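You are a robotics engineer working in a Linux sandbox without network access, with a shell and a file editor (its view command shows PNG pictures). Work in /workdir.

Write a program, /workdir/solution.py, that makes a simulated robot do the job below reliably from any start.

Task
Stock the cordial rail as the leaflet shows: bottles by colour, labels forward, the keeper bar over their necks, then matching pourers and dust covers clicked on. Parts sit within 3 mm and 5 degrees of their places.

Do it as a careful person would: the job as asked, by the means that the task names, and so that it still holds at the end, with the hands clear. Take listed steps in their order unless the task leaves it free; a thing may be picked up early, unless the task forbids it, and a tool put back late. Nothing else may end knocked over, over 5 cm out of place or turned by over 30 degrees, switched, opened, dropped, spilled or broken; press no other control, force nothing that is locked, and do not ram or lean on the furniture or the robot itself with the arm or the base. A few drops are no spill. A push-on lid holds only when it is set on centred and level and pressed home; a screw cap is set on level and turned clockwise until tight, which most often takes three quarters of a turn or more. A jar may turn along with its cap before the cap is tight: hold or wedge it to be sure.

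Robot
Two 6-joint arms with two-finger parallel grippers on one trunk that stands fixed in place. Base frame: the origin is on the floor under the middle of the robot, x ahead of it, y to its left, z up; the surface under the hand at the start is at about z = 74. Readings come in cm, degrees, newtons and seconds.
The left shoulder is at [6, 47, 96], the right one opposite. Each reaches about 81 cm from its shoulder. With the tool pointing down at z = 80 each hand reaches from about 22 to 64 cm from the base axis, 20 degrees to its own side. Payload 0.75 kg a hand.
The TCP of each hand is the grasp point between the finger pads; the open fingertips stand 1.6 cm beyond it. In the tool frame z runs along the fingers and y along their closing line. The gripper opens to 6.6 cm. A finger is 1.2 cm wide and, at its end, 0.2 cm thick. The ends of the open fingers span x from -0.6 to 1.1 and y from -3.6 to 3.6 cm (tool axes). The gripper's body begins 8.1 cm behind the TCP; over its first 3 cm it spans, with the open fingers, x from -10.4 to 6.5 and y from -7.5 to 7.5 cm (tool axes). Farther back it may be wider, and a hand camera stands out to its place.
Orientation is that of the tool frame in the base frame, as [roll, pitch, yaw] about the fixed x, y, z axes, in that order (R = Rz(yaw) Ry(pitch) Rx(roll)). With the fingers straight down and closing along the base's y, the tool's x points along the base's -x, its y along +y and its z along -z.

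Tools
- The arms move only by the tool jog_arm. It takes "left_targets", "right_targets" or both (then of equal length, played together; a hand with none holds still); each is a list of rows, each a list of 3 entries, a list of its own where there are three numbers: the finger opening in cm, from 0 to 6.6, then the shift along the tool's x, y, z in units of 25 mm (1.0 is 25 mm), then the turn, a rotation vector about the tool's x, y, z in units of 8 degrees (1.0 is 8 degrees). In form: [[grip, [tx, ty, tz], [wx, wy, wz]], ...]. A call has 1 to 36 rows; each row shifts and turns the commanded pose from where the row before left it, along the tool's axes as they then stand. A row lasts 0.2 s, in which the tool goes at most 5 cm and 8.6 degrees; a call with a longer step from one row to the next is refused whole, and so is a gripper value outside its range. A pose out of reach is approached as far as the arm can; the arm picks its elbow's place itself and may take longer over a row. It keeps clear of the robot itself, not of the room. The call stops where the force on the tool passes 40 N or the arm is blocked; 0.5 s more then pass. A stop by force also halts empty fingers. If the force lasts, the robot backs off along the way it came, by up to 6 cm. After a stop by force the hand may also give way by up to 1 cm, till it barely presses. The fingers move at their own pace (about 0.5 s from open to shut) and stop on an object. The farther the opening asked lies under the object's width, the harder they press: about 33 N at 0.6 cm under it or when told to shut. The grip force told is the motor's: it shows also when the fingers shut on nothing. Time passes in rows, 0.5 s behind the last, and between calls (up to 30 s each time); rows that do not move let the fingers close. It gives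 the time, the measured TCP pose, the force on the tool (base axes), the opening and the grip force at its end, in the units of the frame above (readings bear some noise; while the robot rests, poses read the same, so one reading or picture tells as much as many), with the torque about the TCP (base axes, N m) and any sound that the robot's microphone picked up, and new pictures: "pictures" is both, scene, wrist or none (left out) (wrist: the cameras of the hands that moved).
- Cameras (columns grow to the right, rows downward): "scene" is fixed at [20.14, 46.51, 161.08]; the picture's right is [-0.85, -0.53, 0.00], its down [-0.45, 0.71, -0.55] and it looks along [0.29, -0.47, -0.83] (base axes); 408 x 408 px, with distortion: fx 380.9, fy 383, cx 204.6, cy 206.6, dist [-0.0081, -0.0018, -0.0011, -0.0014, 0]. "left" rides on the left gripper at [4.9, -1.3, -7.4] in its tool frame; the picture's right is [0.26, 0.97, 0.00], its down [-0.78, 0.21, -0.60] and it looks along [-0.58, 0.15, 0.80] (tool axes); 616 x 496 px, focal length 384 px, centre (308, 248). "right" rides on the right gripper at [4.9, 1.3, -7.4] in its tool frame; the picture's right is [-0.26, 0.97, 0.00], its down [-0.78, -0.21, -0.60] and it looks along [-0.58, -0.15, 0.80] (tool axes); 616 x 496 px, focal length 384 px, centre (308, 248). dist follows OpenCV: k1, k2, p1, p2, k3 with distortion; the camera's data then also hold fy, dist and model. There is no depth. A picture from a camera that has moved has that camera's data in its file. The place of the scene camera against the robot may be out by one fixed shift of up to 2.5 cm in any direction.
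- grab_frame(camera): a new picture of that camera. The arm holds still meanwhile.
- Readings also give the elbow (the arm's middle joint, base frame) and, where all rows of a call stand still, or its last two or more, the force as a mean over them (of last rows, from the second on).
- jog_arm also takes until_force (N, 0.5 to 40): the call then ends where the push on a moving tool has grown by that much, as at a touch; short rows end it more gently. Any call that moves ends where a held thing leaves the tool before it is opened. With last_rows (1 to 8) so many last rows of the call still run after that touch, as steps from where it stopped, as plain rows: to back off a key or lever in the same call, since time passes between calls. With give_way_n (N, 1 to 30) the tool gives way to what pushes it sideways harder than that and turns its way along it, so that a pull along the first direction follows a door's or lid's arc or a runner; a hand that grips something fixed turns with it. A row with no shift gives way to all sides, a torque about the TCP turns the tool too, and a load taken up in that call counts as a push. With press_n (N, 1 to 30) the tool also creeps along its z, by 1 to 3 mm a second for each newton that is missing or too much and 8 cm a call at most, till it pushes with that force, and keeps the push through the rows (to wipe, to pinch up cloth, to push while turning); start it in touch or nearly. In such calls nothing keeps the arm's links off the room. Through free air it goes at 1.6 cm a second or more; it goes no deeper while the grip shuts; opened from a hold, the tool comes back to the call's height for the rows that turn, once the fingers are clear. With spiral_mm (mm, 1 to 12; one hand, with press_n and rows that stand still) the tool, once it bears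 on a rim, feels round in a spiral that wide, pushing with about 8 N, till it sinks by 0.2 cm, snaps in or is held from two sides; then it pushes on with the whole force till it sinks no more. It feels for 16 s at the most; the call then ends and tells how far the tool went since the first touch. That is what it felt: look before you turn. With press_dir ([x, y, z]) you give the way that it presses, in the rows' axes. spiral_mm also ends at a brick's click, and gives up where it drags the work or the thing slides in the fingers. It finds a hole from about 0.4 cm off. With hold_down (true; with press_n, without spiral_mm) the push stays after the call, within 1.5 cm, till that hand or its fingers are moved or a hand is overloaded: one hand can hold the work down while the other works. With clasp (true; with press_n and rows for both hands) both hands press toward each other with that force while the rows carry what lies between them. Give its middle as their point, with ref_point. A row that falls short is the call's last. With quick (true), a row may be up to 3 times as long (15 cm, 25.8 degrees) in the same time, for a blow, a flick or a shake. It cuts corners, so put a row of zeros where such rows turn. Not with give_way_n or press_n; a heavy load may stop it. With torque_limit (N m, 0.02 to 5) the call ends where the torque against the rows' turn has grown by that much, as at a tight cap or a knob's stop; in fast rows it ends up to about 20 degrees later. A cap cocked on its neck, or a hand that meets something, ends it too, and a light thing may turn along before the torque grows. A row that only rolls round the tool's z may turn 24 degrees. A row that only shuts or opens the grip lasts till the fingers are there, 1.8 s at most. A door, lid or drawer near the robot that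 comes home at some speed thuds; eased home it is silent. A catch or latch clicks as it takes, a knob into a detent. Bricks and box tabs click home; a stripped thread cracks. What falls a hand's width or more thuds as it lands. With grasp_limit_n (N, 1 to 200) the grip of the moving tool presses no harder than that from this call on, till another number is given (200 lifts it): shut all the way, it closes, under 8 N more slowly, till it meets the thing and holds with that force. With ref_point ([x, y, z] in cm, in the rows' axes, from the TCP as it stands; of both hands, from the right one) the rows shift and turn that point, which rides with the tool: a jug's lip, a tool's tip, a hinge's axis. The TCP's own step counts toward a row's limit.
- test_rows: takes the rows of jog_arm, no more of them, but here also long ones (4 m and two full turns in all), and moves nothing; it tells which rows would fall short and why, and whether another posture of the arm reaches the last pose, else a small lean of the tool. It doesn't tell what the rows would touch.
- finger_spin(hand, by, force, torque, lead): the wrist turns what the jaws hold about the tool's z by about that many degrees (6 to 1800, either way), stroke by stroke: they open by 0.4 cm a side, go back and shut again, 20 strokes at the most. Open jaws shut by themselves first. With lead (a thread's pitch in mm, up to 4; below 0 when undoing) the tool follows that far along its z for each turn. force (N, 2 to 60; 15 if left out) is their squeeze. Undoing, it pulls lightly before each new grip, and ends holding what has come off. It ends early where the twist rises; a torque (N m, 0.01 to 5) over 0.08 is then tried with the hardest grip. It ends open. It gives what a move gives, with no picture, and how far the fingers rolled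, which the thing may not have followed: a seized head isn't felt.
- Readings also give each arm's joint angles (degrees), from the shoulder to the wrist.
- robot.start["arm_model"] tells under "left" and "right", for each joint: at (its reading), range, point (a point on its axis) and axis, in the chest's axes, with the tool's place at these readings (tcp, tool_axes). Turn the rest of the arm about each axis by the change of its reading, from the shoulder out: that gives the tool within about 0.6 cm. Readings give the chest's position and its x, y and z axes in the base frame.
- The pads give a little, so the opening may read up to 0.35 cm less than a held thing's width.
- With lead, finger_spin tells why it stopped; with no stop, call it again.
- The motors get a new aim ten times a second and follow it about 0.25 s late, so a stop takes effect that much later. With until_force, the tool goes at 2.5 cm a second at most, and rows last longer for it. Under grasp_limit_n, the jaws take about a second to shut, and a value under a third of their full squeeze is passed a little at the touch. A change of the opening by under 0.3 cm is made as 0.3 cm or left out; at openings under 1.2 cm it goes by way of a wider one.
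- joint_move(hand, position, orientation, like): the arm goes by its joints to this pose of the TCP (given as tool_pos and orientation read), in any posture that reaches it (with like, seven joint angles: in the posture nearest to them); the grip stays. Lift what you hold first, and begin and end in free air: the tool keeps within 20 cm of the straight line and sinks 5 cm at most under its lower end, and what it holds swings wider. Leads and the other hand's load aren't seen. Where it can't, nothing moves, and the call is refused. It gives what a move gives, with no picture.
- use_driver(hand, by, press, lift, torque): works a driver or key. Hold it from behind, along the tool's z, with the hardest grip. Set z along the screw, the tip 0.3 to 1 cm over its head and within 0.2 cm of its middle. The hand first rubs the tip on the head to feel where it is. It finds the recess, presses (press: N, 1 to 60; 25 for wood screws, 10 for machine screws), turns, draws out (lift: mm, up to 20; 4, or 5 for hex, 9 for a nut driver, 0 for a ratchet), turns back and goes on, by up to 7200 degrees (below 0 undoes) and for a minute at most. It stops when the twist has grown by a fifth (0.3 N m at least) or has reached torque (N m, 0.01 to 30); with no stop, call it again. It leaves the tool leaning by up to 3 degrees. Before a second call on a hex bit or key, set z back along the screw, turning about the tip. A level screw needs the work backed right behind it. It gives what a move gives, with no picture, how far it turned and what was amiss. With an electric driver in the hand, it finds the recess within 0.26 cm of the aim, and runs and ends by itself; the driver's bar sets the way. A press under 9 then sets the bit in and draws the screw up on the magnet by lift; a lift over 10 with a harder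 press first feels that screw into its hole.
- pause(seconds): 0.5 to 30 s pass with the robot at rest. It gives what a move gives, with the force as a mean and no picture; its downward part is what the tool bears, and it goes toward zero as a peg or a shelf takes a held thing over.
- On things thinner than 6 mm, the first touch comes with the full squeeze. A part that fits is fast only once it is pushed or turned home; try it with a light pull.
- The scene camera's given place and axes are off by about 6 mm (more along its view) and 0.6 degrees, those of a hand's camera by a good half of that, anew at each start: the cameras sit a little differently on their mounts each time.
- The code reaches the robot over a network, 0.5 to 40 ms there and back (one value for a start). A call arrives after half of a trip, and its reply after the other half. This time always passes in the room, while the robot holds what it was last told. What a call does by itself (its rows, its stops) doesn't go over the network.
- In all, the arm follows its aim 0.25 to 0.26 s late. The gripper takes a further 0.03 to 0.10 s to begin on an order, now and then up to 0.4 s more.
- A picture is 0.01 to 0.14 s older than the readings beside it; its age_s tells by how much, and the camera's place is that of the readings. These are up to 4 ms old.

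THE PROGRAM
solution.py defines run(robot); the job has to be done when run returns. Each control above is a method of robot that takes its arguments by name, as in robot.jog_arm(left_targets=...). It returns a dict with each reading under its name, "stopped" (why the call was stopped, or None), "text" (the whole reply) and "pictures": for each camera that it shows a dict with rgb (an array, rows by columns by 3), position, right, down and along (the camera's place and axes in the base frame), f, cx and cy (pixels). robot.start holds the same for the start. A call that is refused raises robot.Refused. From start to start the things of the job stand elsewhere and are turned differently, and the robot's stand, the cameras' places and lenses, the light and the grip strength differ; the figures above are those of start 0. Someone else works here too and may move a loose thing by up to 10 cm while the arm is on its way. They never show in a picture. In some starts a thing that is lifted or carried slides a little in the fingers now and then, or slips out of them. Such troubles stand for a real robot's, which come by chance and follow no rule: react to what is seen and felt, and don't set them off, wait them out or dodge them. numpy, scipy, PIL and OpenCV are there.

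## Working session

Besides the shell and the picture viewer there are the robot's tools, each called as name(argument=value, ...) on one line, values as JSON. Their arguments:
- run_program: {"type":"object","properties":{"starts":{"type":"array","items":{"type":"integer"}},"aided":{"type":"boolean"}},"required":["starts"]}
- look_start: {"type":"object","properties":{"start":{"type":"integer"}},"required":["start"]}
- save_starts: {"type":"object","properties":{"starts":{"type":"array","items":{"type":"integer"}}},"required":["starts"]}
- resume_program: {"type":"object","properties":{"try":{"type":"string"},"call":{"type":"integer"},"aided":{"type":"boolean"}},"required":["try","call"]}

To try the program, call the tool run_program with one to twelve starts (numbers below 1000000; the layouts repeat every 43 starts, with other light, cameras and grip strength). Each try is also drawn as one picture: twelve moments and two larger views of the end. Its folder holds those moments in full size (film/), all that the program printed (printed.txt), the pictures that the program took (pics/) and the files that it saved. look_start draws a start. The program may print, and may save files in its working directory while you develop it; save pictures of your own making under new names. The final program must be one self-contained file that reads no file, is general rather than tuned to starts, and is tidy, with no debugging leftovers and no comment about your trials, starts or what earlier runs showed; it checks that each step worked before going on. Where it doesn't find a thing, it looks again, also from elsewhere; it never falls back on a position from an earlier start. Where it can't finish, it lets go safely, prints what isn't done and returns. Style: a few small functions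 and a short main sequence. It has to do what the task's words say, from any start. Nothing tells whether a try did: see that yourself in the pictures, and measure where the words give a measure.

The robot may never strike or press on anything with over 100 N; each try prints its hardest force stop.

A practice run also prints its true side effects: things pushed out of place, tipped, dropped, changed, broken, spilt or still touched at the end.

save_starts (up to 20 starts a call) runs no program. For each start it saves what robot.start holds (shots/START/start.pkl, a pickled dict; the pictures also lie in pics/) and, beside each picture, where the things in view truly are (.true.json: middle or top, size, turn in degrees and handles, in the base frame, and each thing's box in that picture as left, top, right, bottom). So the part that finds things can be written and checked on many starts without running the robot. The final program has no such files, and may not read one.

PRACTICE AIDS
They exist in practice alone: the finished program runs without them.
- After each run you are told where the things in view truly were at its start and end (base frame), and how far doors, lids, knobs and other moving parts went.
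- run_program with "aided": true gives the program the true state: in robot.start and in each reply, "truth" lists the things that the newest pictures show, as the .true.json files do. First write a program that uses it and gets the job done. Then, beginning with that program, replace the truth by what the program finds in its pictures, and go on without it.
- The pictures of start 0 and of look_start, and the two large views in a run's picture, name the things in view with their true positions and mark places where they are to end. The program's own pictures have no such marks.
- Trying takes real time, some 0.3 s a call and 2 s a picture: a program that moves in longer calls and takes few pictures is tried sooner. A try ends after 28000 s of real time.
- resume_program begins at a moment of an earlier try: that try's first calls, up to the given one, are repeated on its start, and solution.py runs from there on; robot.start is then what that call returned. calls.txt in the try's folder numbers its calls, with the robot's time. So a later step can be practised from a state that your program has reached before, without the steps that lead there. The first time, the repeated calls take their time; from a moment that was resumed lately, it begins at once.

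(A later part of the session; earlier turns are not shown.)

```bash
cd /workdir; wc -l sol/*.py dev/*.py; cat sol/a_geo.py
```

```text
   211 sol/a_geo.py
   188 sol/b_see.py
   339 sol/c_things.py
   307 sol/d_arm.py
   281 sol/e_bench.py
   156 sol/f_plan.py
   170 sol/g_act.py
     7 dev/an1.py
    39 dev/cal1.py
    26 dev/cal2.py
    24 dev/cal3.py
    27 dev/cal4.py
    12 dev/cal5.py
    16 dev/cal6.py
    12 dev/cal7.py
    11 dev/calls.py
    24 dev/common.py
    31 dev/ex_base.py
    48 dev/fing.py
    12 dev/fr.py
    17 dev/fr2.py
    18 dev/fr3.py
    71 dev/kin.py
    25 dev/layout.py
    49 dev/log.py
    31 dev/mock.py
    37 dev/off.py
    21 dev/ov.py
    45 dev/prof.py
     7 dev/t_b1.py
     9 dev/t_b2.py
    11 dev/t_c1.py
     6 dev/t_c2.py
     6 dev/t_c3.py
    42 dev/t_cal.py
    17 dev/t_d1.py
    16 dev/t_give.py
    12 dev/t_l1.py
    46 dev/t_servo.py
    23 dev/t_servo2.py
    22 dev/t_servo3.py
    18 dev/t_survey.py
    16 dev/trace.py
    67 dev/trk.py
     9 dev/wrap.py
  2582 total
"""Stock the cordial rail: bottles, keeper bar, pourers, dust covers. Units: cm, degrees, newtons."""
from collections import namedtuple

import cv2
import numpy as np
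from scipy.ndimage import map_coordinates
from scipy.spatial import ConvexHull
from scipy.spatial.transform import Rotation

inv, norm = np.linalg.inv, np.linalg.norm
UP = np.array([0., 0., 1.])
TABLE = 74.
rng = np.random.default_rng(0)


class Failed(Exception):
    """A step did not work; the message says which."""


# ---------------------------------------------------------------- geometry

def turn(axis, angle):
    """Poses (4 x 4) turned about a coordinate axis; angle may be an array."""
    a = np.radians(angle)
    M = np.tile(np.eye(4), np.shape(a) + (1, 1))
    i, j = (axis + 1) % 3, (axis + 2) % 3
    M[..., i, i] = M[..., j, j] = np.cos(a)
    M[..., j, i] = np.sin(a)
    M[..., i, j] = -np.sin(a)
    return M


def shift(x=0., y=0., z=0.):
    """Shifted poses; x, y and z may be arrays."""
    xyz = np.stack(np.broadcast_arrays(x, y, z), -1)
    M = np.tile(np.eye(4), xyz.shape[:-1] + (1, 1))
    M[..., :3, 3] = xyz
    return M


def twist(v):
    """The pose of a rotation vector followed by a shift."""
    M = shift(*v[3:6])
    M[:3, :3] = cv2.Rodrigues(np.radians(np.array(v[:3], float)))[0]
    return M


def untwist(M):
    return np.concatenate([Rotation.from_matrix(M[..., :3, :3]).as_rotvec(degrees=True), M[..., :3, 3]], -1)


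def apply(M, points):
    return points @ np.swapaxes(M[..., :3, :3], -1, -2) + M[..., None, :3, 3]


def tool_pose(point, heading=0., tilt=0., roll=0.):
    """The tool at a point, its fingers leaning from straight down toward a heading."""
    return shift(*point) @ turn(2, heading) @ turn(1, 180 - tilt) @ turn(2, roll)


def levelled(M):
    """The pose on the table that lies under M."""
    return shift(*M[:2, 3], TABLE) @ turn(2, untwist(M)[2])


def blend(A, B, t):
    """The pose part way along the straight line from A to B."""
    return A @ twist(untwist(inv(A) @ B) * t)


def jacobian(f, x, h=1e-3):
    r = f(x)
    return r, np.array([(f(x + h * e) - r) / h for e in np.eye(len(x))]).T


def wrap(angle):
    return (angle + 180) % 360 - 180


# -------------------------------------------------------------- kinematics

UPPER, FORE, HAND = (5.955, 0, 30.), 30., 19.98
LOW, HIGH = np.array([-170, -95, 24, -168, 14, -168]), np.array([170, 66, 160, 168, 120, 168])


def shoulder(side):
    """side is -1 for the left arm and 1 for the right."""
    return np.array([6., -47. * side, 96.])


def links(side, q):
    """The poses of elbow, wrist and tool at these joint angles."""
    q = np.moveaxis(q, -1, 0)
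    elbow = shift(*shoulder(side)) @ turn(2, side * q[0]) @ turn(1, q[1]) @ shift(*UPPER)
    wrist = elbow @ turn(1, q[2]) @ shift(z=FORE)
    return elbow, wrist, wrist @ turn(2, side * q[3]) @ turn(1, q[4]) @ turn(2, side * q[5]) @ shift(z=HAND)


def forward(side, q):
    return links(side, q)[2]


def inverse(side, M):
    """Joint angles for tool poses, with the elbow up; NaN where a pose is out of reach."""
    x, y, z = np.moveaxis(M[..., :3, 3] - HAND * M[..., :3, 2] - shoulder(side), -1, 0)
    a, crank, d = norm(UPPER), np.arctan2(UPPER[0], UPPER[2]), np.sqrt(x * x + y * y + z * z)
    with np.errstate(invalid='ignore'):
        q3 = np.degrees(np.arccos((d * d - a * a - FORE ** 2) / (2 * a * FORE)) + crank)
        q2 = np.degrees(np.arctan2(np.hypot(x, y), z) - np.arccos((d * d + a * a - FORE ** 2) / (2 * a * d)) - crank)
    q1 = np.degrees(np.arctan2(y, x))
    W = turn(1, -q2 - q3) @ turn(2, -q1) @ M
    q4, q5, q6 = np.degrees([np.arctan2(W[..., 1, 2], W[..., 0, 2]), np.arccos(np.clip(W[..., 2, 2], -1, 1)),
                             np.arctan2(W[..., 2, 1], -W[..., 2, 0])])
    return np.stack([side * q1, q2, q3, side * q4, q5, side * q6], -1)


# ------------------------------------------------------------------ solids

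class Solid:
    """A convex body, as its bounding planes and a ball around it."""

    def __init__(self, planes, centre, radius):
        self.planes, self.centre, self.radius = planes, centre, radius

    def at(self, M):
        return Solid(self.planes @ inv(M), M[:3, :3] @ self.centre + M[:3, 3], self.radius)

    def distance(self, points):
        planes = self.planes.astype(np.float32)
        heights = planes[:, :3] @ points.reshape(-1, 3).T
        heights += planes[:, 3:]
        return heights.max(0).reshape(points.shape[:-1])

    def hides(self, points, eye):
        """Which points cannot be seen from the eye; the last 2 mm of a ray do not count."""
        a = points @ self.planes[:, :3].T + self.planes[:, 3]
        b = self.planes[:, :3] @ eye + self.planes[:, 3]
        t = a / (a - b + 1e-12)
        enter, leave = np.where(a > b, t, -np.inf).max(-1), np.where(a <= b, t, np.inf).min(-1)
        return (np.maximum(enter, .2 / norm(points - eye, axis=-1)) < np.minimum(leave, 1))


def hull(points):
    points = np.array(points, float)
    centre = (points.min(0) + points.max(0)) / 2
    planes = ConvexHull(points).equations
    _, first = np.unique(planes.round(4), axis=0, return_index=True)
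    return Solid(planes[first], centre, norm(points - centre, axis=1).max())


def grid(xs, ys, zs):
    return np.array([[x, y, z] for x in xs for y in ys for z in zs], float)


def box(xs, ys, zs):
    return hull(grid(xs, ys, zs))


def rings(profile, x=0., y=0., n=10):
    """Points on the circles (radius, height) round an upright axis."""
    a = np.arange(n) * 2 * np.pi / n
    return np.vstack([np.c_[x + r * np.cos(a), y + r * np.sin(a), np.full(n, z)] for r, z in profile])


def post(radius, low, high, x=0., y=0.):
    return hull(rings([(radius, low), (radius, high)], x, y))


def clearance(poses, points, solids, least):
    """Lowers least to the distance from the points, moved to each of the poses, to the solids."""
    middle = points.mean(0)
    middles, radius = apply(poses, middle[None])[:, 0].astype(np.float32), norm(points - middle, axis=1).max()
    least = np.where(np.isnan(middles[:, 0]), -np.inf, least)
    rows, points = poses[:, :3].astype(np.float32), np.c_[points, np.ones(len(points))].astype(np.float32)
    centres = np.array([solid.centre for solid in solids]).reshape(-1, 3)
    outside = np.maximum(np.nanmin(middles, 0, initial=1e3) - centres, centres - np.nanmax(middles, 0, initial=-1e3))
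    for solid, gap in zip(solids, norm(outside.clip(0), axis=1) - radius - least.max(initial=0)):
        near = gap < solid.radius and (solid.distance(middles) < radius + least) & (least > -1)
        if np.any(near):
            least[near] = np.minimum(least[near], solid.distance(points @ np.swapaxes(rows[near], 1, 2)).min(1))
    return least


def finger(side, zs, n=3):
    """Points on the outline of one shut finger at some depths along the tool."""
    points = []
    for z in zs:
        t = min(1., (1.66 - z) / 7.2)
        points.append(grid(np.linspace(-.25 - 2.55 * t, .9 + 1.9 * t, n), side * np.array([0, .24 + 2.1 * t]), [z]))
    return np.vstack(points)


BODY = [np.vstack([grid(np.linspace(-2.3, 2.3, n), np.linspace(-7.3, 7.3, 3 * n), [z]) for n, z in ((4, -7.5), (2, -10.8))]),
        grid([3.8, 6.5], [-2.3, 0, 2.3], [-7.3, -10]),
        grid([-10.9, -8.5, -6], [-2.4, 0, 2.4], [-10.5, -14.2]),
        rings([(3.2, -13), (3.2, -16), (4, -19), (4, -22)], n=6)]
BODY_SOLIDS, FINGER_SOLIDS = [hull(points) for points in BODY], [hull(finger(s, [1.66, -5.5, -8.1])) for s in (-1, 1)]
HAND_POINTS = ([(finger(s, [1.66, 1.25, .8, .3, -.2, -.8, -1.4], 4), s, 0) for s in (-1, 1)] +
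               [(finger(s, [-2.2, -3.2, -4.3, -5.5, -6.8], 5), s, .3) for s in (-1, 1)] +
               [(points, 0, .8) for points in BODY])


def hand_solids(opening):
    return [solid.at(shift(y=s * opening / 2)) for s, solid in zip((-1, 1), FINGER_SOLIDS)] + BODY_SOLIDS


def hand_room(tools, opening, solids, least=2.5):
    """The clearance of a hand at each pose, if under least; its coarser parts count as a little larger than they are."""
    for points, s, extra in HAND_POINTS:
        least = clearance(tools @ shift(y=s * opening / 2), points, solids, least + extra) - extra
    return least
```

```bash
cd /workdir; cat sol/b_see.py
```

```text
# ------------------------------------------------------------- edge fitting
# An outline is an array with a row for each point: place, tangent, outward direction, and the
# weights on red, green and blue that are greater inside the edge than outside (all 0: any step).

FOCAL, CENTRE, SIZE = 384., np.array([308., 248.]), np.array([616, 496])
DARK, ANY, WARM = np.full(3, -1 / 3), np.zeros(3), np.array([.6, 0, -.6])
SHADES = dict(red=(-20, 14, .36), yellow=(41, 66, .58), green=(75, 150, .33), blue=(200, 260, .28), wood=(18, 66, .25))
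CELL = .5
GROUND = grid(np.arange(22, 78, CELL), np.arange(-50, 50, CELL), [TABLE]).reshape(112, 200, 3)


def outline(places, tangents, outward, weights):
    return np.hstack(np.broadcast_arrays(places, tangents, outward, weights))


def line(a, b, outward, weights, n):
    a, b = np.array(a, float), np.array(b, float)
    return outline(a + np.outer((np.arange(n) + .5) / n, b - a), (b - a) / norm(b - a), outward, weights)


def circle(centre, radius, sense, weights, n):
    a = (np.arange(n) + .5) * 2 * np.pi / n
    out = np.c_[np.cos(a), np.sin(a), 0 * a]
    return outline(centre + radius * out, np.cross(UP, out), sense * out, weights)


def turned(profile, eye, weights, n=40, pitch=.15):
    """The silhouette of a convex turned body; its profile runs from the bottom rim to the top rim."""
    P = np.array([(0, profile[0][1]), *profile, (0, profile[-1][1])], float)
    normals = np.diff(P, axis=0)[:, ::-1] * [1, -1]
    normals /= norm(normals, axis=1)[:, None]
    across, bearing, rows = np.hypot(*eye[:2]), np.arctan2(eye[1], eye[0]), []
    for (r, z), below, above in zip(P[1:-1], normals, normals[1:]):
        rim = circle([0, 0, z], r, 1, weights, n)
        faces = [np.c_[f[0] * rim[:, 6:8], np.full(n, f[1])] for f in (below, above)]
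        shown = [(f * (eye - rim[:, :3])).sum(1) > 0 for f in faces]
        rim[:, 6:9] = faces[0] + faces[1]
        rows.append(rim[shown[0] != shown[1]])
    for (r0, z0), (r1, z1), f in zip(P[1:-2], P[2:-1], normals[1:]):
        c = (r0 - f[1] / f[0] * (eye[2] - z0)) / (across + 1e-9)
        for a in bearing + np.array([-1, 1]) * np.arccos(c) if abs(c) < 1 else []:
            out = np.array([np.cos(a), np.sin(a), 0])
            rows.append(line(r0 * out + z0 * UP, r1 * out + z1 * UP, out, weights, int(abs(z1 - z0) / pitch) + 1))
    return np.vstack(rows)


def moved(M, E):
    return np.c_[apply(M, E[:, :3]), E[:, 3:6] @ M[:3, :3].T, E[:, 6:9] @ M[:3, :3].T, E[:, 9:]]


def project(M, points):
    P = apply(M, points)
    return P[..., :2] / np.maximum(P[..., 2:], 1e-3) * FOCAL + CENTRE


def sample(image, u):
    """The image at the points u, with NaN outside of it."""
    return np.stack([map_coordinates(image[..., c], [u[..., 1], u[..., 0]], order=1, cval=np.nan)
                     for c in range(image.shape[2])], -1)


def find_steps(image, u, normals, weights, reach):
    """How far along each normal the best fitting step in the image lies, and whether there is one."""
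    s = np.arange(-reach - 1, reach + 1.01, .5)
    values = sample(image, u[:, None] + normals[:, None] * s[:, None])
    steps, s, i = values[:, :-2] - values[:, 2:], s[1:-1], np.arange(len(u))
    g = np.where(weights.any(1)[:, None], (steps * weights[:, None]).sum(2), norm(steps, axis=2) / 1.7)
    g = np.nan_to_num(g, nan=-1)
    k = np.clip(np.argmax(np.minimum(g, 20 + g / 4) * (1 - .5 * abs(s) / (reach + 1)), 1), 2, len(s) - 3)
    around = np.arange(-2, 3)
    w = np.clip(g[i[:, None], k[:, None] + around] - .3 * g[i, k][:, None], 0, None)
    d = s[k] + .5 * (w @ around) / (w.sum(1) + 1e-9)
    return d, (g[i, k] > 4) & (abs(d) < reach)


def shades(image):
    """For each shade where the picture has it, once its colour cast is taken out."""
    top, low = image.max(2), image.min(2)
    greys = np.vstack([image[(top > 90) & (top < 250) & (low > .75 * top)], np.ones(3)])
    grey = np.median(greys, 0).astype(np.float32)
    hue, purity, value = cv2.split(cv2.cvtColor(image * (grey.mean() / grey), cv2.COLOR_RGB2HSV))
    masks = {name: ((hue - a) % 360 < b - a) & (purity > least) & (value > 35) for name, (a, b, least) in SHADES.items()}
    masks['dark'] = (value < .45 * grey.mean()) & (purity < .4)
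    return {name: cv2.morphologyEx(mask.astype(np.uint8), cv2.MORPH_CLOSE, np.ones((7, 7))) for name, mask in masks.items()}


class View:
    """A picture of a hand's camera, with the arm's state and the solids that block the sight in it."""

    def __init__(self, arm, rgb, blockers=()):
        self.arm, self.q, self.fix = arm, arm.q, np.eye(4)
        self.image = cv2.GaussianBlur(rgb.astype(np.float32), (0, 0), .6)
        self.shades = shades(self.image)
        self.fingers, self.blockers = hand_solids(arm.width - .1)[:2], list(blockers)

    @property
    def tool(self):
        return self.fix @ self.arm.pose_at(self.q)

    @property
    def camera(self):
        return self.tool @ self.arm.mount

    def sees(self, points, blockers=()):
        tool = self.tool
        return visible(tool @ self.arm.mount, points, [f.at(tool) for f in self.fingers] + self.blockers + list(blockers))

    def has(self, shade, points):
        u = np.clip(project(inv(self.camera), points).round(), 0, SIZE - 1).astype(int)
        return self.shades[shade][u[..., 1], u[..., 0]]

    def ground(self, image, z):
        """An image of this view laid onto a level plane, on the cells of GROUND; NaN where it is not seen."""
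        points = GROUND.reshape(-1, 3) + z * UP
        values = sample(image[..., None].astype(np.float32), project(inv(self.camera), points))[:, 0]
        return np.where(self.sees(points), values, np.nan).reshape(GROUND.shape[:2])


def visible(camera, points, solids):
    """Which points a camera has in its picture, with none of the solids before them."""
    eye = camera[:3, 3]
    seen = (abs(project(inv(camera), points) - CENTRE) < SIZE / 2 - 4).all(1)
    if seen.any():
        middle = points[seen].mean(0)
        ray, radius = middle - eye, norm(points[seen] - middle, axis=1).max()
        for solid in solids:
            t = np.clip((solid.centre - eye) @ ray / (ray @ ray), 0, 1)
            if norm(eye + t * ray - solid.centre) < solid.radius + radius:
                seen[seen] = ~solid.hides(points[seen], eye)
    return seen


class Fit:
    """Moves a pose till the outline that edges(eye) gives lies on the steps in the views.

    spread tells how far the pose may be off, as a turn and a shift along the axes of frame (else its own).
    """

    def __init__(self, views, edges, pose, spread, reach=16, blockers=(), frame=None):
        self.pose, self.bias = pose, 0.
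        F = np.eye(4) if frame is None else inv(pose) @ frame
        A = jacobian(lambda v: np.r_[untwist(inv(F) @ twist(v) @ F), v[6]], np.zeros(7))[1]
        prior = A.T @ np.diag(np.r_[spread, .3] ** -2.) @ A
        for r in [r for r in (40, 30, 22, 16, 11, 7, 5, 3, 2, 2) if r <= reach]:
            found = [self.match(view, edges, r, blockers) for view in views]
            for _ in range(3):
                J, miss, ok = (np.concatenate(a) for a in zip(*[self.linearise(*f) for f in found]))
                w = ok / (1 + (4 * miss / r) ** 2) ** 2 / (r / 3) ** 2
                H = J.T @ (J * w[:, None])
                step = np.linalg.solve(H + prior, J.T @ (w * miss) + prior @ np.r_[untwist(inv(pose) @ self.pose), self.bias])
                self.pose, self.bias = self.pose @ twist(-step), self.bias - step[6]
        self.count = int((ok & (abs(miss) < 1.2)).sum())
        self.share = self.count / max(len(ok), 1)
        self.information = H[:6, :6] - np.outer(H[6, :6], H[6, :6]) / (H[6, 6] + prior[6, 6])

    def match(self, view, edges, reach, blockers):
        to_camera = inv(view.camera)
        M = to_camera @ self.pose
        E = edges(inv(M)[:3, 3])
        E = E[view.sees(apply(self.pose, E[:, :3]), blockers)]
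        u = project(M, E[:, :3])
        along, out = (project(M, E[:, :3] + .01 * E[:, k:k + 3]) - u for k in (3, 6))
        n = along[:, ::-1] * [1, -1]
        n *= (np.sign((n * out).sum(1)) / (norm(n, axis=1) + 1e-12))[:, None]
        d, ok = find_steps(view.image, u, n, E[:, 9:], reach)
        return to_camera, E[:, :3], u + n * d[:, None], n, ok

    def linearise(self, to_camera, X, targets, n, ok):
        M = to_camera @ self.pose
        P = apply(M, X)
        g = (np.c_[n, -(n * P[:, :2]).sum(1) / P[:, 2]] * FOCAL / P[:, 2:]) @ M[:3, :3]
        miss = ((project(M, X) - targets) * n).sum(1) + self.bias
        return np.c_[np.radians(np.cross(X, g)), g, np.ones(len(X))], miss, ok


def best_place(evidence, template, yaws):
    """The level pose at which template(x, y) agrees best with the evidence on the cells of GROUND."""
    r = np.arange(-20, 20.01, CELL)
    x, y = np.meshgrid(r, r, indexing='ij')
    places = []
    for yaw in yaws:
        c, s = np.cos(np.radians(yaw)), np.sin(np.radians(yaw))
        kernel = template(c * x + s * y, c * y - s * x).astype(np.float32)
        score = cv2.filter2D(np.nan_to_num(evidence).astype(np.float32), -1, kernel, borderType=cv2.BORDER_CONSTANT)
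        places.append((score.max(), *GROUND.reshape(-1, 3)[score.argmax()], yaw))
    _, x, y, z, yaw = max(places)
    return shift(x, y, z) @ turn(2, yaw)
```

```bash
cd /workdir; cat sol/c_things.py
```

```text
# ------------------------------------------------------------------- things

SOCKETS = dict(green=-9.3, red=-3.1, yellow=3.1, blue=9.3)
HUES = dict(green=[-.5, .7, -.2], red=[.7, -.7, 0], yellow=[0, .6, -.6], blue=[-.6, 0, .6])
CREAM = dict(green=[.4, 0, .6], red=[0, .5, .5], yellow=[0, 0, 1], blue=[.5, .5, 0])
POSTS = 13.7


def grasp_table(pose, width, cost, fitting):
    """Grasps: the tool's pose in a thing's frame, the width between the pads, a cost, and one more for fitting it so.

    Planning fills in the openings before and after the grasp, and the thing's pose in its seat, in its base's frame.
    """
    return np.rec.fromarrays([pose, width, cost, fitting, 0 * cost, 0 * cost, 0 * pose], dtype=[
        ('pose', float, (4, 4)), ('width', float), ('cost', float), ('fitting', float),
        ('opening', float), ('release', float), ('seat', float, (4, 4))])


class Thing:
    """Something made of convex pieces. Its pose, None till it is found, follows its carrier: a hand or its base.

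    It belongs at the pose seat in the frame of base. It goes down into it by DEPTH, and is in once it is under HOME.
    """
    level, spread, reach, SLANT, TALL = True, [.2, .2, 3, .5, .5, .05], 22, 68, False

    def __init__(self, name, pieces, base=None, seat=None):
        self.name, self.local, self.carrier = name, None, None
        self.last = np.array([46, 38 if self.TALL else -22, TABLE])
        self.base, self.seat = base, seat
        self.shape, self.points = [hull(piece) for piece in pieces], np.vstack(pieces)
        self.size = np.ptp(self.points, axis=0).max()
        self.outline = self.points[np.linspace(0, len(self.points) - 1, 20).astype(int)]

    @property
    def pose(self):
        return self.carrier.pose @ self.local if self.carrier else self.local

    def put(self, pose, carrier=None):
        self.last = self.last if self.pose is None else self.pose[:3, 3]
        self.local, self.carrier = inv(carrier.pose) @ pose if carrier else pose, carrier

    @property
    def miss(self):
        """How far it is turned and shifted from its seat."""
        return untwist(inv(self.base.pose @ self.seat) @ self.pose)

    def rides_on(self, thing):
        return self.carrier is thing or isinstance(self.carrier, Thing) and self.carrier.rides_on(thing)

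    def solids(self):
        pose = self.pose
        return [] if pose is None else [solid.at(pose) for solid in self.shape]

    def is_seen(self, fit):
        return fit.count > 25 and fit.share > .55 if self.base else fit.count > 50 and fit.share > .72

    def lookalikes(self, pose):
        """Poses that are easily taken for each other."""
        return [pose]

    def has_colour(self, pose, views, blockers):
        return True

    def marks(self):
        """Groups of points, one of which has to be seen to tell how it is turned."""
        return []


def slab_edges(eye, x, y, low, high, weights):
    """The silhouette of a block with half sizes x and y, seen from above."""
    rows = []
    for s in (-1, 1):
        a, b = (low if s * eye[1] > y else high), (low if s * eye[0] > x else high)
        rows += [line([-x, s * y, a], [x, s * y, a], [0, s, 0], weights, int(4 * x)),
                 line([s * x, -y, b], [s * x, y, b], [s, 0, 0], weights, int(4 * y))]
    return rows


class Rail(Thing):
    """Its front, with the coloured tags, is on its -y side."""
    TALL = True

    def __init__(self):
        posts = [rings([(.65, z) for z in np.arange(3, 13, 1.4)] + [(.4, 14.25)], x, n=6) for x in (-POSTS, POSTS)]
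        super().__init__('rail', [grid([-14.9, 14.9], [-3.6, 3.6], [0, 3])] + posts)
        self.outline = grid(np.linspace(-15, 15, 9), [-3.4, 3.4], [3])

    def edges(self, eye):
        rows = []
        for x in SOCKETS.values():
            for z, other in ((3, .9), (.9, 3)):
                rim = circle([x, 0, z], 2.5, 1, -DARK, 40)
                behind = rim[:, :3] + (eye - rim[:, :3]) * (other - z) / (eye[2] - z)
                rows.append(rim[norm(behind[:, :2] - [x, 0], axis=1) < 2.25])
        E = np.vstack(slab_edges(eye, 14.8, 3.4, 3, 3, DARK))
        return np.vstack(rows + [E[((eye - E[:, :3]) * E[:, 6:9]).sum(1) < -1]])

    def fittings(self, eye):
        """The outlines of its posts and, if they face the eye, of its tags."""
        rows = [moved(shift(x), turned([(.6, 3), (.6, 12.8)], eye - [x, 0, 0], ANY, 1, .6)) for x in (-POSTS, POSTS)]
        for colour, x in SOCKETS.items() if -eye[1] - 3.4 > .25 * norm(eye) else []:
            rows += [line([x + 2.75 * s, -3.42, 1.3], [x + 2.75 * s, -3.42, 2.6], [s, 0, 0], HUES[colour], 5) for s in (-1, 1)]
            rows += [line([x - 2.5, -3.42, z], [x + 2.5, -3.42, z], [0, 0, z - 2], HUES[colour], 6) for z in (1.12, 2.78)]
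        return np.vstack(rows)

    def guesses(self, views, board):
        def template(x, y):
            block = (abs(x) < 14.8) & (abs(y) < 3.4)
            sockets = np.hypot(abs(abs(x) - 6.2) - 3.1, y) < 2.5
            return 2. * (block & ~sockets) - (~block & (abs(x) < 17) & (abs(y) < 6))
        greys = [view.ground(view.image.max(2), 3) for view in views]
        dark = np.nansum([np.clip((.6 - grey / np.nanpercentile(grey, 70)) * 5, -1, 1) for grey in greys], 0)
        M = best_place(dark, template, range(0, 180, 3))
        return [M if self.pose is None or M[:3, 0] @ self.pose[:3, 0] > 0 else M @ turn(2, 180)]

    def front_votes(self, view):
        """Positive where the view shows the tags on the front or none on the back, negative the other way round."""
        votes = 0
        for sense, M in ((1, self.pose), (-1, self.pose @ turn(2, 180))):
            eye = (inv(M) @ view.camera)[:3, 3]
            for colour, x in SOCKETS.items():
                tag = apply(M, grid(x + np.linspace(-2, 2, 9), [-3.45], [1.2, 1.7, 2.2]))
                if -eye[1] - 3.4 > .25 * norm(eye) and view.sees(tag).all():
                    votes += sense * (2 if view.has(colour, tag).mean() > .2 else -1)
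        return votes


class Board(Thing):
    """The board for the pourers (in a strip), the covers (on pegs) and the bar (on its +y side)."""
    HOLDERS, BAR = (-9, -3, 3, 9), shift(0, 6.5, 2)

    def __init__(self):
        pegs = [rings([(.3, .8), (.3, 1.4), (.3, 2)], x, -6.2, n=6) for x in self.HOLDERS]
        rests = [grid([x - .5, x + .5], [4.1, 8.9], [.8, 2.3]) for x in (-6.2, 6.2)]
        super().__init__('board', [grid([-15, 15], [-9, 9], [0, .8]), grid([-12, 12], [-1.6, 1.6], [.8, 2.8])] + pegs + rests)
        self.outline = grid(np.linspace(-18, 18, 7), [-10, -3, 3, 9], [1])

    def edges(self, eye):
        """The plate's outline; till it is known which way round it lies, with that of the bar."""
        E = np.vstack(slab_edges(eye, 15, 9, 0, .8, WARM))
        bar = Bar.edges(eye - self.BAR[:3, 3]) + np.r_[self.BAR[:3, 3], np.zeros(6), -WARM]
        return np.vstack([E[E[:, 1] < 4], bar[:len(bar) * (self.pose is None)]])

    def guesses(self, views, board):
        def template(x, y):
            plate = (abs(x) < 15) & (abs(y) < 9)
            return 2. * (plate & (y < 4.6)) - (~plate & (abs(x) < 18) & (abs(y) < 12))
        wood = np.nansum([2 * view.ground(view.shades['wood'], .8) - 1 for view in views], 0)
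        middles = (0, 180) if self.pose is None else [untwist(self.pose)[2]]
        poses = [best_place(wood, template, middle + np.arange(-90, 90, 4)) for middle in middles]
        return [M @ shift(y=y) for M in poses for y in (-1.4, -.7, 0, .7, 1.4)]

    def height_at(self, x, y):
        """The height of what a loose part lies on at these places."""
        if self.pose is None:
            return TABLE + 0 * x
        P = apply(inv(self.pose), np.c_[x, y, 0 * x])
        return TABLE + .8 * ((abs(P[:, 0]) < 15) & (abs(P[:, 1]) < 9))


class Bar(Thing):
    DEPTH, HOME, WEIGHT, CLICKS, SLANT = 2.1, -.15, 1., False, 45
    HOLES = [(x, 1.25) for x in SOCKETS.values()] + [(-POSTS, .48), (POSTS, .48)]

    def __init__(self, rail):
        super().__init__('keeper bar', [grid(np.linspace(-14.7, 14.7, 21), [-1.9, 0, 1.9], [0, .5])], rail, shift(z=12.8))

    @staticmethod
    def edges(eye):
        z = .5 * (eye[2] > 0)
        E = np.vstack([circle([x, 0, z], r, -1, ANY, int(28 * r)) for x, r in Bar.HOLES])
        return np.vstack([E[((eye - E[:, :3]) * E[:, 6:9]).sum(1) < 0]] + slab_edges(eye, 14.7, 1.9, .5 - z, z, ANY))

    def guesses(self, views, board):
        return [board.pose @ board.BAR]

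    def twins(self, n):
        return turn(2, 180 * rng.integers(2, size=n))

    def grasps(self, n):
        """Across its edges from above, or by its faces from the side."""
        x, lean, depth, flat = rng.uniform(-8, 8, n), rng.uniform(-70, 70, n), rng.choice([.6, .6, 1, 1.4], n), rng.random(n) < .4
        edges = shift(x, 0, .25) @ turn(1, 180 - lean) @ self.twins(n) @ shift(-.3, 0, -depth)
        x = np.where(flat, 6.2 * rng.integers(-1, 2, n), x)
        faces = self.twins(n) @ shift(x, -.7, .25) @ turn(2, lean * .8) @ turn(0, -90) @ self.twins(n) @ shift(-.3)
        cost = (x / 6) ** 2 + (lean / 50) ** 2 + np.where(flat, 1.5, 5 * (depth - .6))
        return grasp_table(np.where(flat[:, None, None], faces, edges), np.where(flat, .5, 3.8), cost, cost)


class Turned(Thing):
    """A coloured thing that is round about its z axis, which starts at its foot.

    RESTS lists the ways it may rest: its tilt and the height of its coloured middle.
    HOLDER is the y and z of its foot in the board's holders.
    """
    spread, reach = [8, 8, .1, .5, .5, .5], 7

    def __init__(self, name, colour, profiles, painted, base, seat):
        super().__init__(f'{colour} {name}', [rings(profile) for profile in profiles], base, seat)
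        self.colour, self.painted = colour, np.array(painted, float)

    def twins(self, n):
        """Random turns that leave it looking the same."""
        return turn(2, rng.uniform(0, 360, n))

    @staticmethod
    def across(height, lean, depth):
        """Tool poses all round it that close across its axis; at lean 0 the fingers come from its top."""
        n = len(height)
        return (shift(z=height) @ turn(2, rng.uniform(0, 360, n)) @ turn(1, 180 - lean) @
                turn(2, 180 * rng.integers(2, size=n)) @ shift(-.3, 0, -depth))

    def paint(self):
        """The shades that show on it, each with points inside of it."""
        return [(self.colour, self.painted)]

    def has_colour(self, pose, views, blockers):
        points = apply(pose, self.painted)
        shown = np.concatenate([view.has(self.colour, points[view.sees(points, blockers)]) for view in views])
        return shown.sum() > max(.45 * len(shown), 3)

    def guesses(self, views, board):
        """Of many ways to rest where the pictures have its colour, some that fill that colour best."""
        poses = np.concatenate([self.resting(view, board, 12000 // len(views)) for view in views])
        score = np.zeros(len(poses))
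        for shade, points in self.paint():
            points = apply(poses, points)
            for view in views:
                seen = view.sees(points.reshape(-1, 3)).reshape(points.shape[:2])
                score += (seen * (view.has(shade, points) - .6 * (shade == self.colour))).sum(1)
        ends, chosen = apply(poses, self.points[[0, -1]] * UP), []
        while len(chosen) < 10 and len(poses) and score.max() > 0:
            best = score.argmax()
            chosen.append(poses[best])
            score[norm(ends - ends[best], axis=2).max(1) < 1.3] = 0
        return chosen + [board.pose @ shift(x, *self.HOLDER) for x in board.HOLDERS if self.HOLDER and board.pose is not None]

    def resting(self, view, board, n):
        """Random poses, standing or lying, whose coloured middle shows near that colour in a view."""
        pixels = np.argwhere(view.shades[self.colour])[:, ::-1]
        n = min(n, 10 * len(pixels))
        rays = np.c_[(pixels[rng.integers(max(len(pixels), 1), size=n)] - CENTRE) / FOCAL, np.ones(n)] @ view.camera[:3, :3].T
        tilt, height = np.array(self.RESTS)[rng.integers(len(self.RESTS), size=n)].T
        eye, z = view.camera[:3, 3], TABLE + height
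        for _ in range(2):
            x, y, _ = (eye + rays * ((z - eye[2]) / rays[:, 2])[:, None]).T
            z = board.height_at(x, y) + height
        poses = shift(x, y, z) @ turn(2, rng.uniform(0, 360, n)) @ turn(1, tilt) @ shift(z=-self.painted[:, 2].mean())
        return poses[(rays[:, 2] < 0) & (x > 20) & (x < 75) & (y > -44) & (y < 70)]


class Bottle(Turned):
    """Its label is on its -y side."""
    DEPTH, HOME, WEIGHT, CLICKS, TALL = 2.1, .4, 3., False, True
    spread, reach, RESTS, HOLDER = [.3, .3, 10, .5, .5, .1], 16, [(0, 9.7)], None

    def __init__(self, colour, rail):
        body, neck = [(2.4, 0), (2.4, 3), (2.4, 6), (2.4, 9.4), (2, 10.6), (1, 11.8)], [(1, 11.8), (1, 14)]
        liquid = rings([(0.1, 9.4), (1.2, 9.4), (1.9, 9.4), (1.9, 7.5)])
        super().__init__('bottle', colour, [body, neck], liquid, rail, shift(SOCKETS[colour], 0, .9))

    def edges(self, eye):
        lip = [turned([(1, 13.77), (.9, 14)], eye, DARK), circle([0, 0, 14], .75, -1, DARK, 30)]
        body = turned([(2.4, .6), (2.4, 9.2)], eye, ANY, pitch=.3)
        return np.vstack(lip * bool(eye[2] - 14 > .55 * norm(eye[:2])) + [body[abs(body[:, 5]) > .5], self.label(eye)])

    def lookalikes(self, pose):
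        return pose @ turn(2, np.arange(0, 360, 15))

    def twins(self, n):
        return shift(np.zeros(n))

    def grasps(self, n):
        lean = rng.uniform(0, 85, n)
        cost = (lean / 45) ** 2
        return grasp_table(self.across(np.full(n, 13.05), lean, np.interp(lean, [0, 60], [.55, .3])), np.full(n, 2.), cost, cost)

    def marks(self):
        return [grid([2.5 * s], [-1.5, -1.1], [3.8, 5.2, 6.6]) for s in (-1, 1)]

    def label(self, eye):
        weights = CREAM[self.colour]
        rows = [circle([0, 0, z], 2.41, 1, weights, 72) for z in (3.3, 7.1)]
        rows[0][:, 6:9], rows[1][:, 6:9] = -UP, UP
        for s in (-1, 1):
            foot = 2.41 * np.array([s * .888, -.46, 0])
            rows.append(line(foot + 3.4 * UP, foot + 7 * UP, [s * .46, .888, 0], weights, 20))
        E = np.vstack(rows)
        facing = (E[:, :2] * (eye[:2] - E[:, :2])).sum(1) / 2.41 > .35 * norm(eye[:2] - E[:, :2], axis=1)
        return E[facing & (E[:, 1] < -1.1) & (norm(eye[:2]) > .25 * abs(eye[2] - 5) + 2.4)]


class Pourer(Turned):
    level, DEPTH, HOME, WEIGHT, CLICKS = False, 1.7, .7, .1, True
    PLUG, COLLAR, SPOUT = [(.52, 0), (.68, .3), (.68, 1.7)], [(1.36, 1.7), (1.36, 2.78), (1.25, 2.9)], [(.34, 2.9), (.23, 6.3)]
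    RESTS, HOLDER = [(64, 1.47), (80, 1.45), (92, 1.37), (92, 1.37), (108, 1.45), (120, 1.6)], (0, 1.1)

    def __init__(self, bottle):
        painted = rings([(1.1, 1.95), (1.1, 2.65)], n=7)
        super().__init__('pourer', bottle.colour, [self.PLUG, self.COLLAR, self.SPOUT], painted, bottle, shift(z=12.3))

    def grasps(self, n):
        """By the collar; to lift it, also by the plug or the spout."""
        piece, lean, depth = rng.choice(3, n, p=[.25, .5, .25]), rng.uniform(0, 150, n), rng.uniform(.3, 1.1, n)
        height = np.choose(piece, [rng.uniform(.4, .9, n), rng.uniform(2.2, 2.4, n), rng.uniform(4, 5.6, n)])
        width = np.choose(piece, [1.36, 2.72, .68 - .065 * (height - 2.9)])
        cost = np.choose(piece, [.5, 0, .7]) + (depth - .3) ** 2
        return grasp_table(self.across(height, lean, depth), width, cost, np.where(piece == 1, (lean / 70) ** 2, np.inf))

    def paint(self):
        return [(self.colour, self.painted), ('dark', rings([(.3, .3), (.4, .8)], n=3))]

    def edges(self, eye):
        plug, collar, spout = turned(self.PLUG, eye, DARK, 16), turned(self.COLLAR, eye, HUES[self.colour]), turned(self.SPOUT, eye, ANY, 8, .3)
        ends = np.vstack([plug[plug[:, 2] < 1.69], spout[spout[:, 2] > 2.91]])
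        return np.vstack([collar[~self.shape[0].hides(collar[:, :3], eye)], ends[~self.shape[1].hides(ends[:, :3], eye)]])


class Cover(Turned):
    level, DEPTH, HOME, WEIGHT, CLICKS = False, 3.4, 1.2, 0., True
    PROFILE = [(.78, 0), (.62, 3.5), (.44, 4.15)]
    RESTS, HOLDER = [(0, 2.3), (93, .68), (93, .68), (93, .68), (93, .68), (80, 1.1), (105, 1.1)], (-6.2, .8)

    def __init__(self, pourer):
        painted = rings([(.45, z) for z in (.4, 1.4, 2.4, 3.4)] + [(.15, 3.9)], n=4)
        super().__init__('dust cover', pourer.colour, [self.PROFILE], painted, pourer, shift(z=2.9))

    def edges(self, eye):
        return turned(self.PROFILE, eye, HUES[self.colour], 20)

    def lookalikes(self, pose):
        return [pose, pose @ shift(z=4.15) @ turn(1, 180)]

    def grasps(self, n):
        height, lean, depth = rng.uniform(.6, 3.4, n), rng.uniform(0, 150, n), rng.uniform(.3, 1.2, n)
        lowest = np.maximum(height - .6 - (1.66 - depth) * abs(np.cos(np.radians(lean))), 0)
        cost = .2 * (height - 2) ** 2 + (depth - .3) ** 2
        return grasp_table(self.across(height, lean, depth), 1.56 - .09 * lowest, cost, (lean / 70) ** 2)
```

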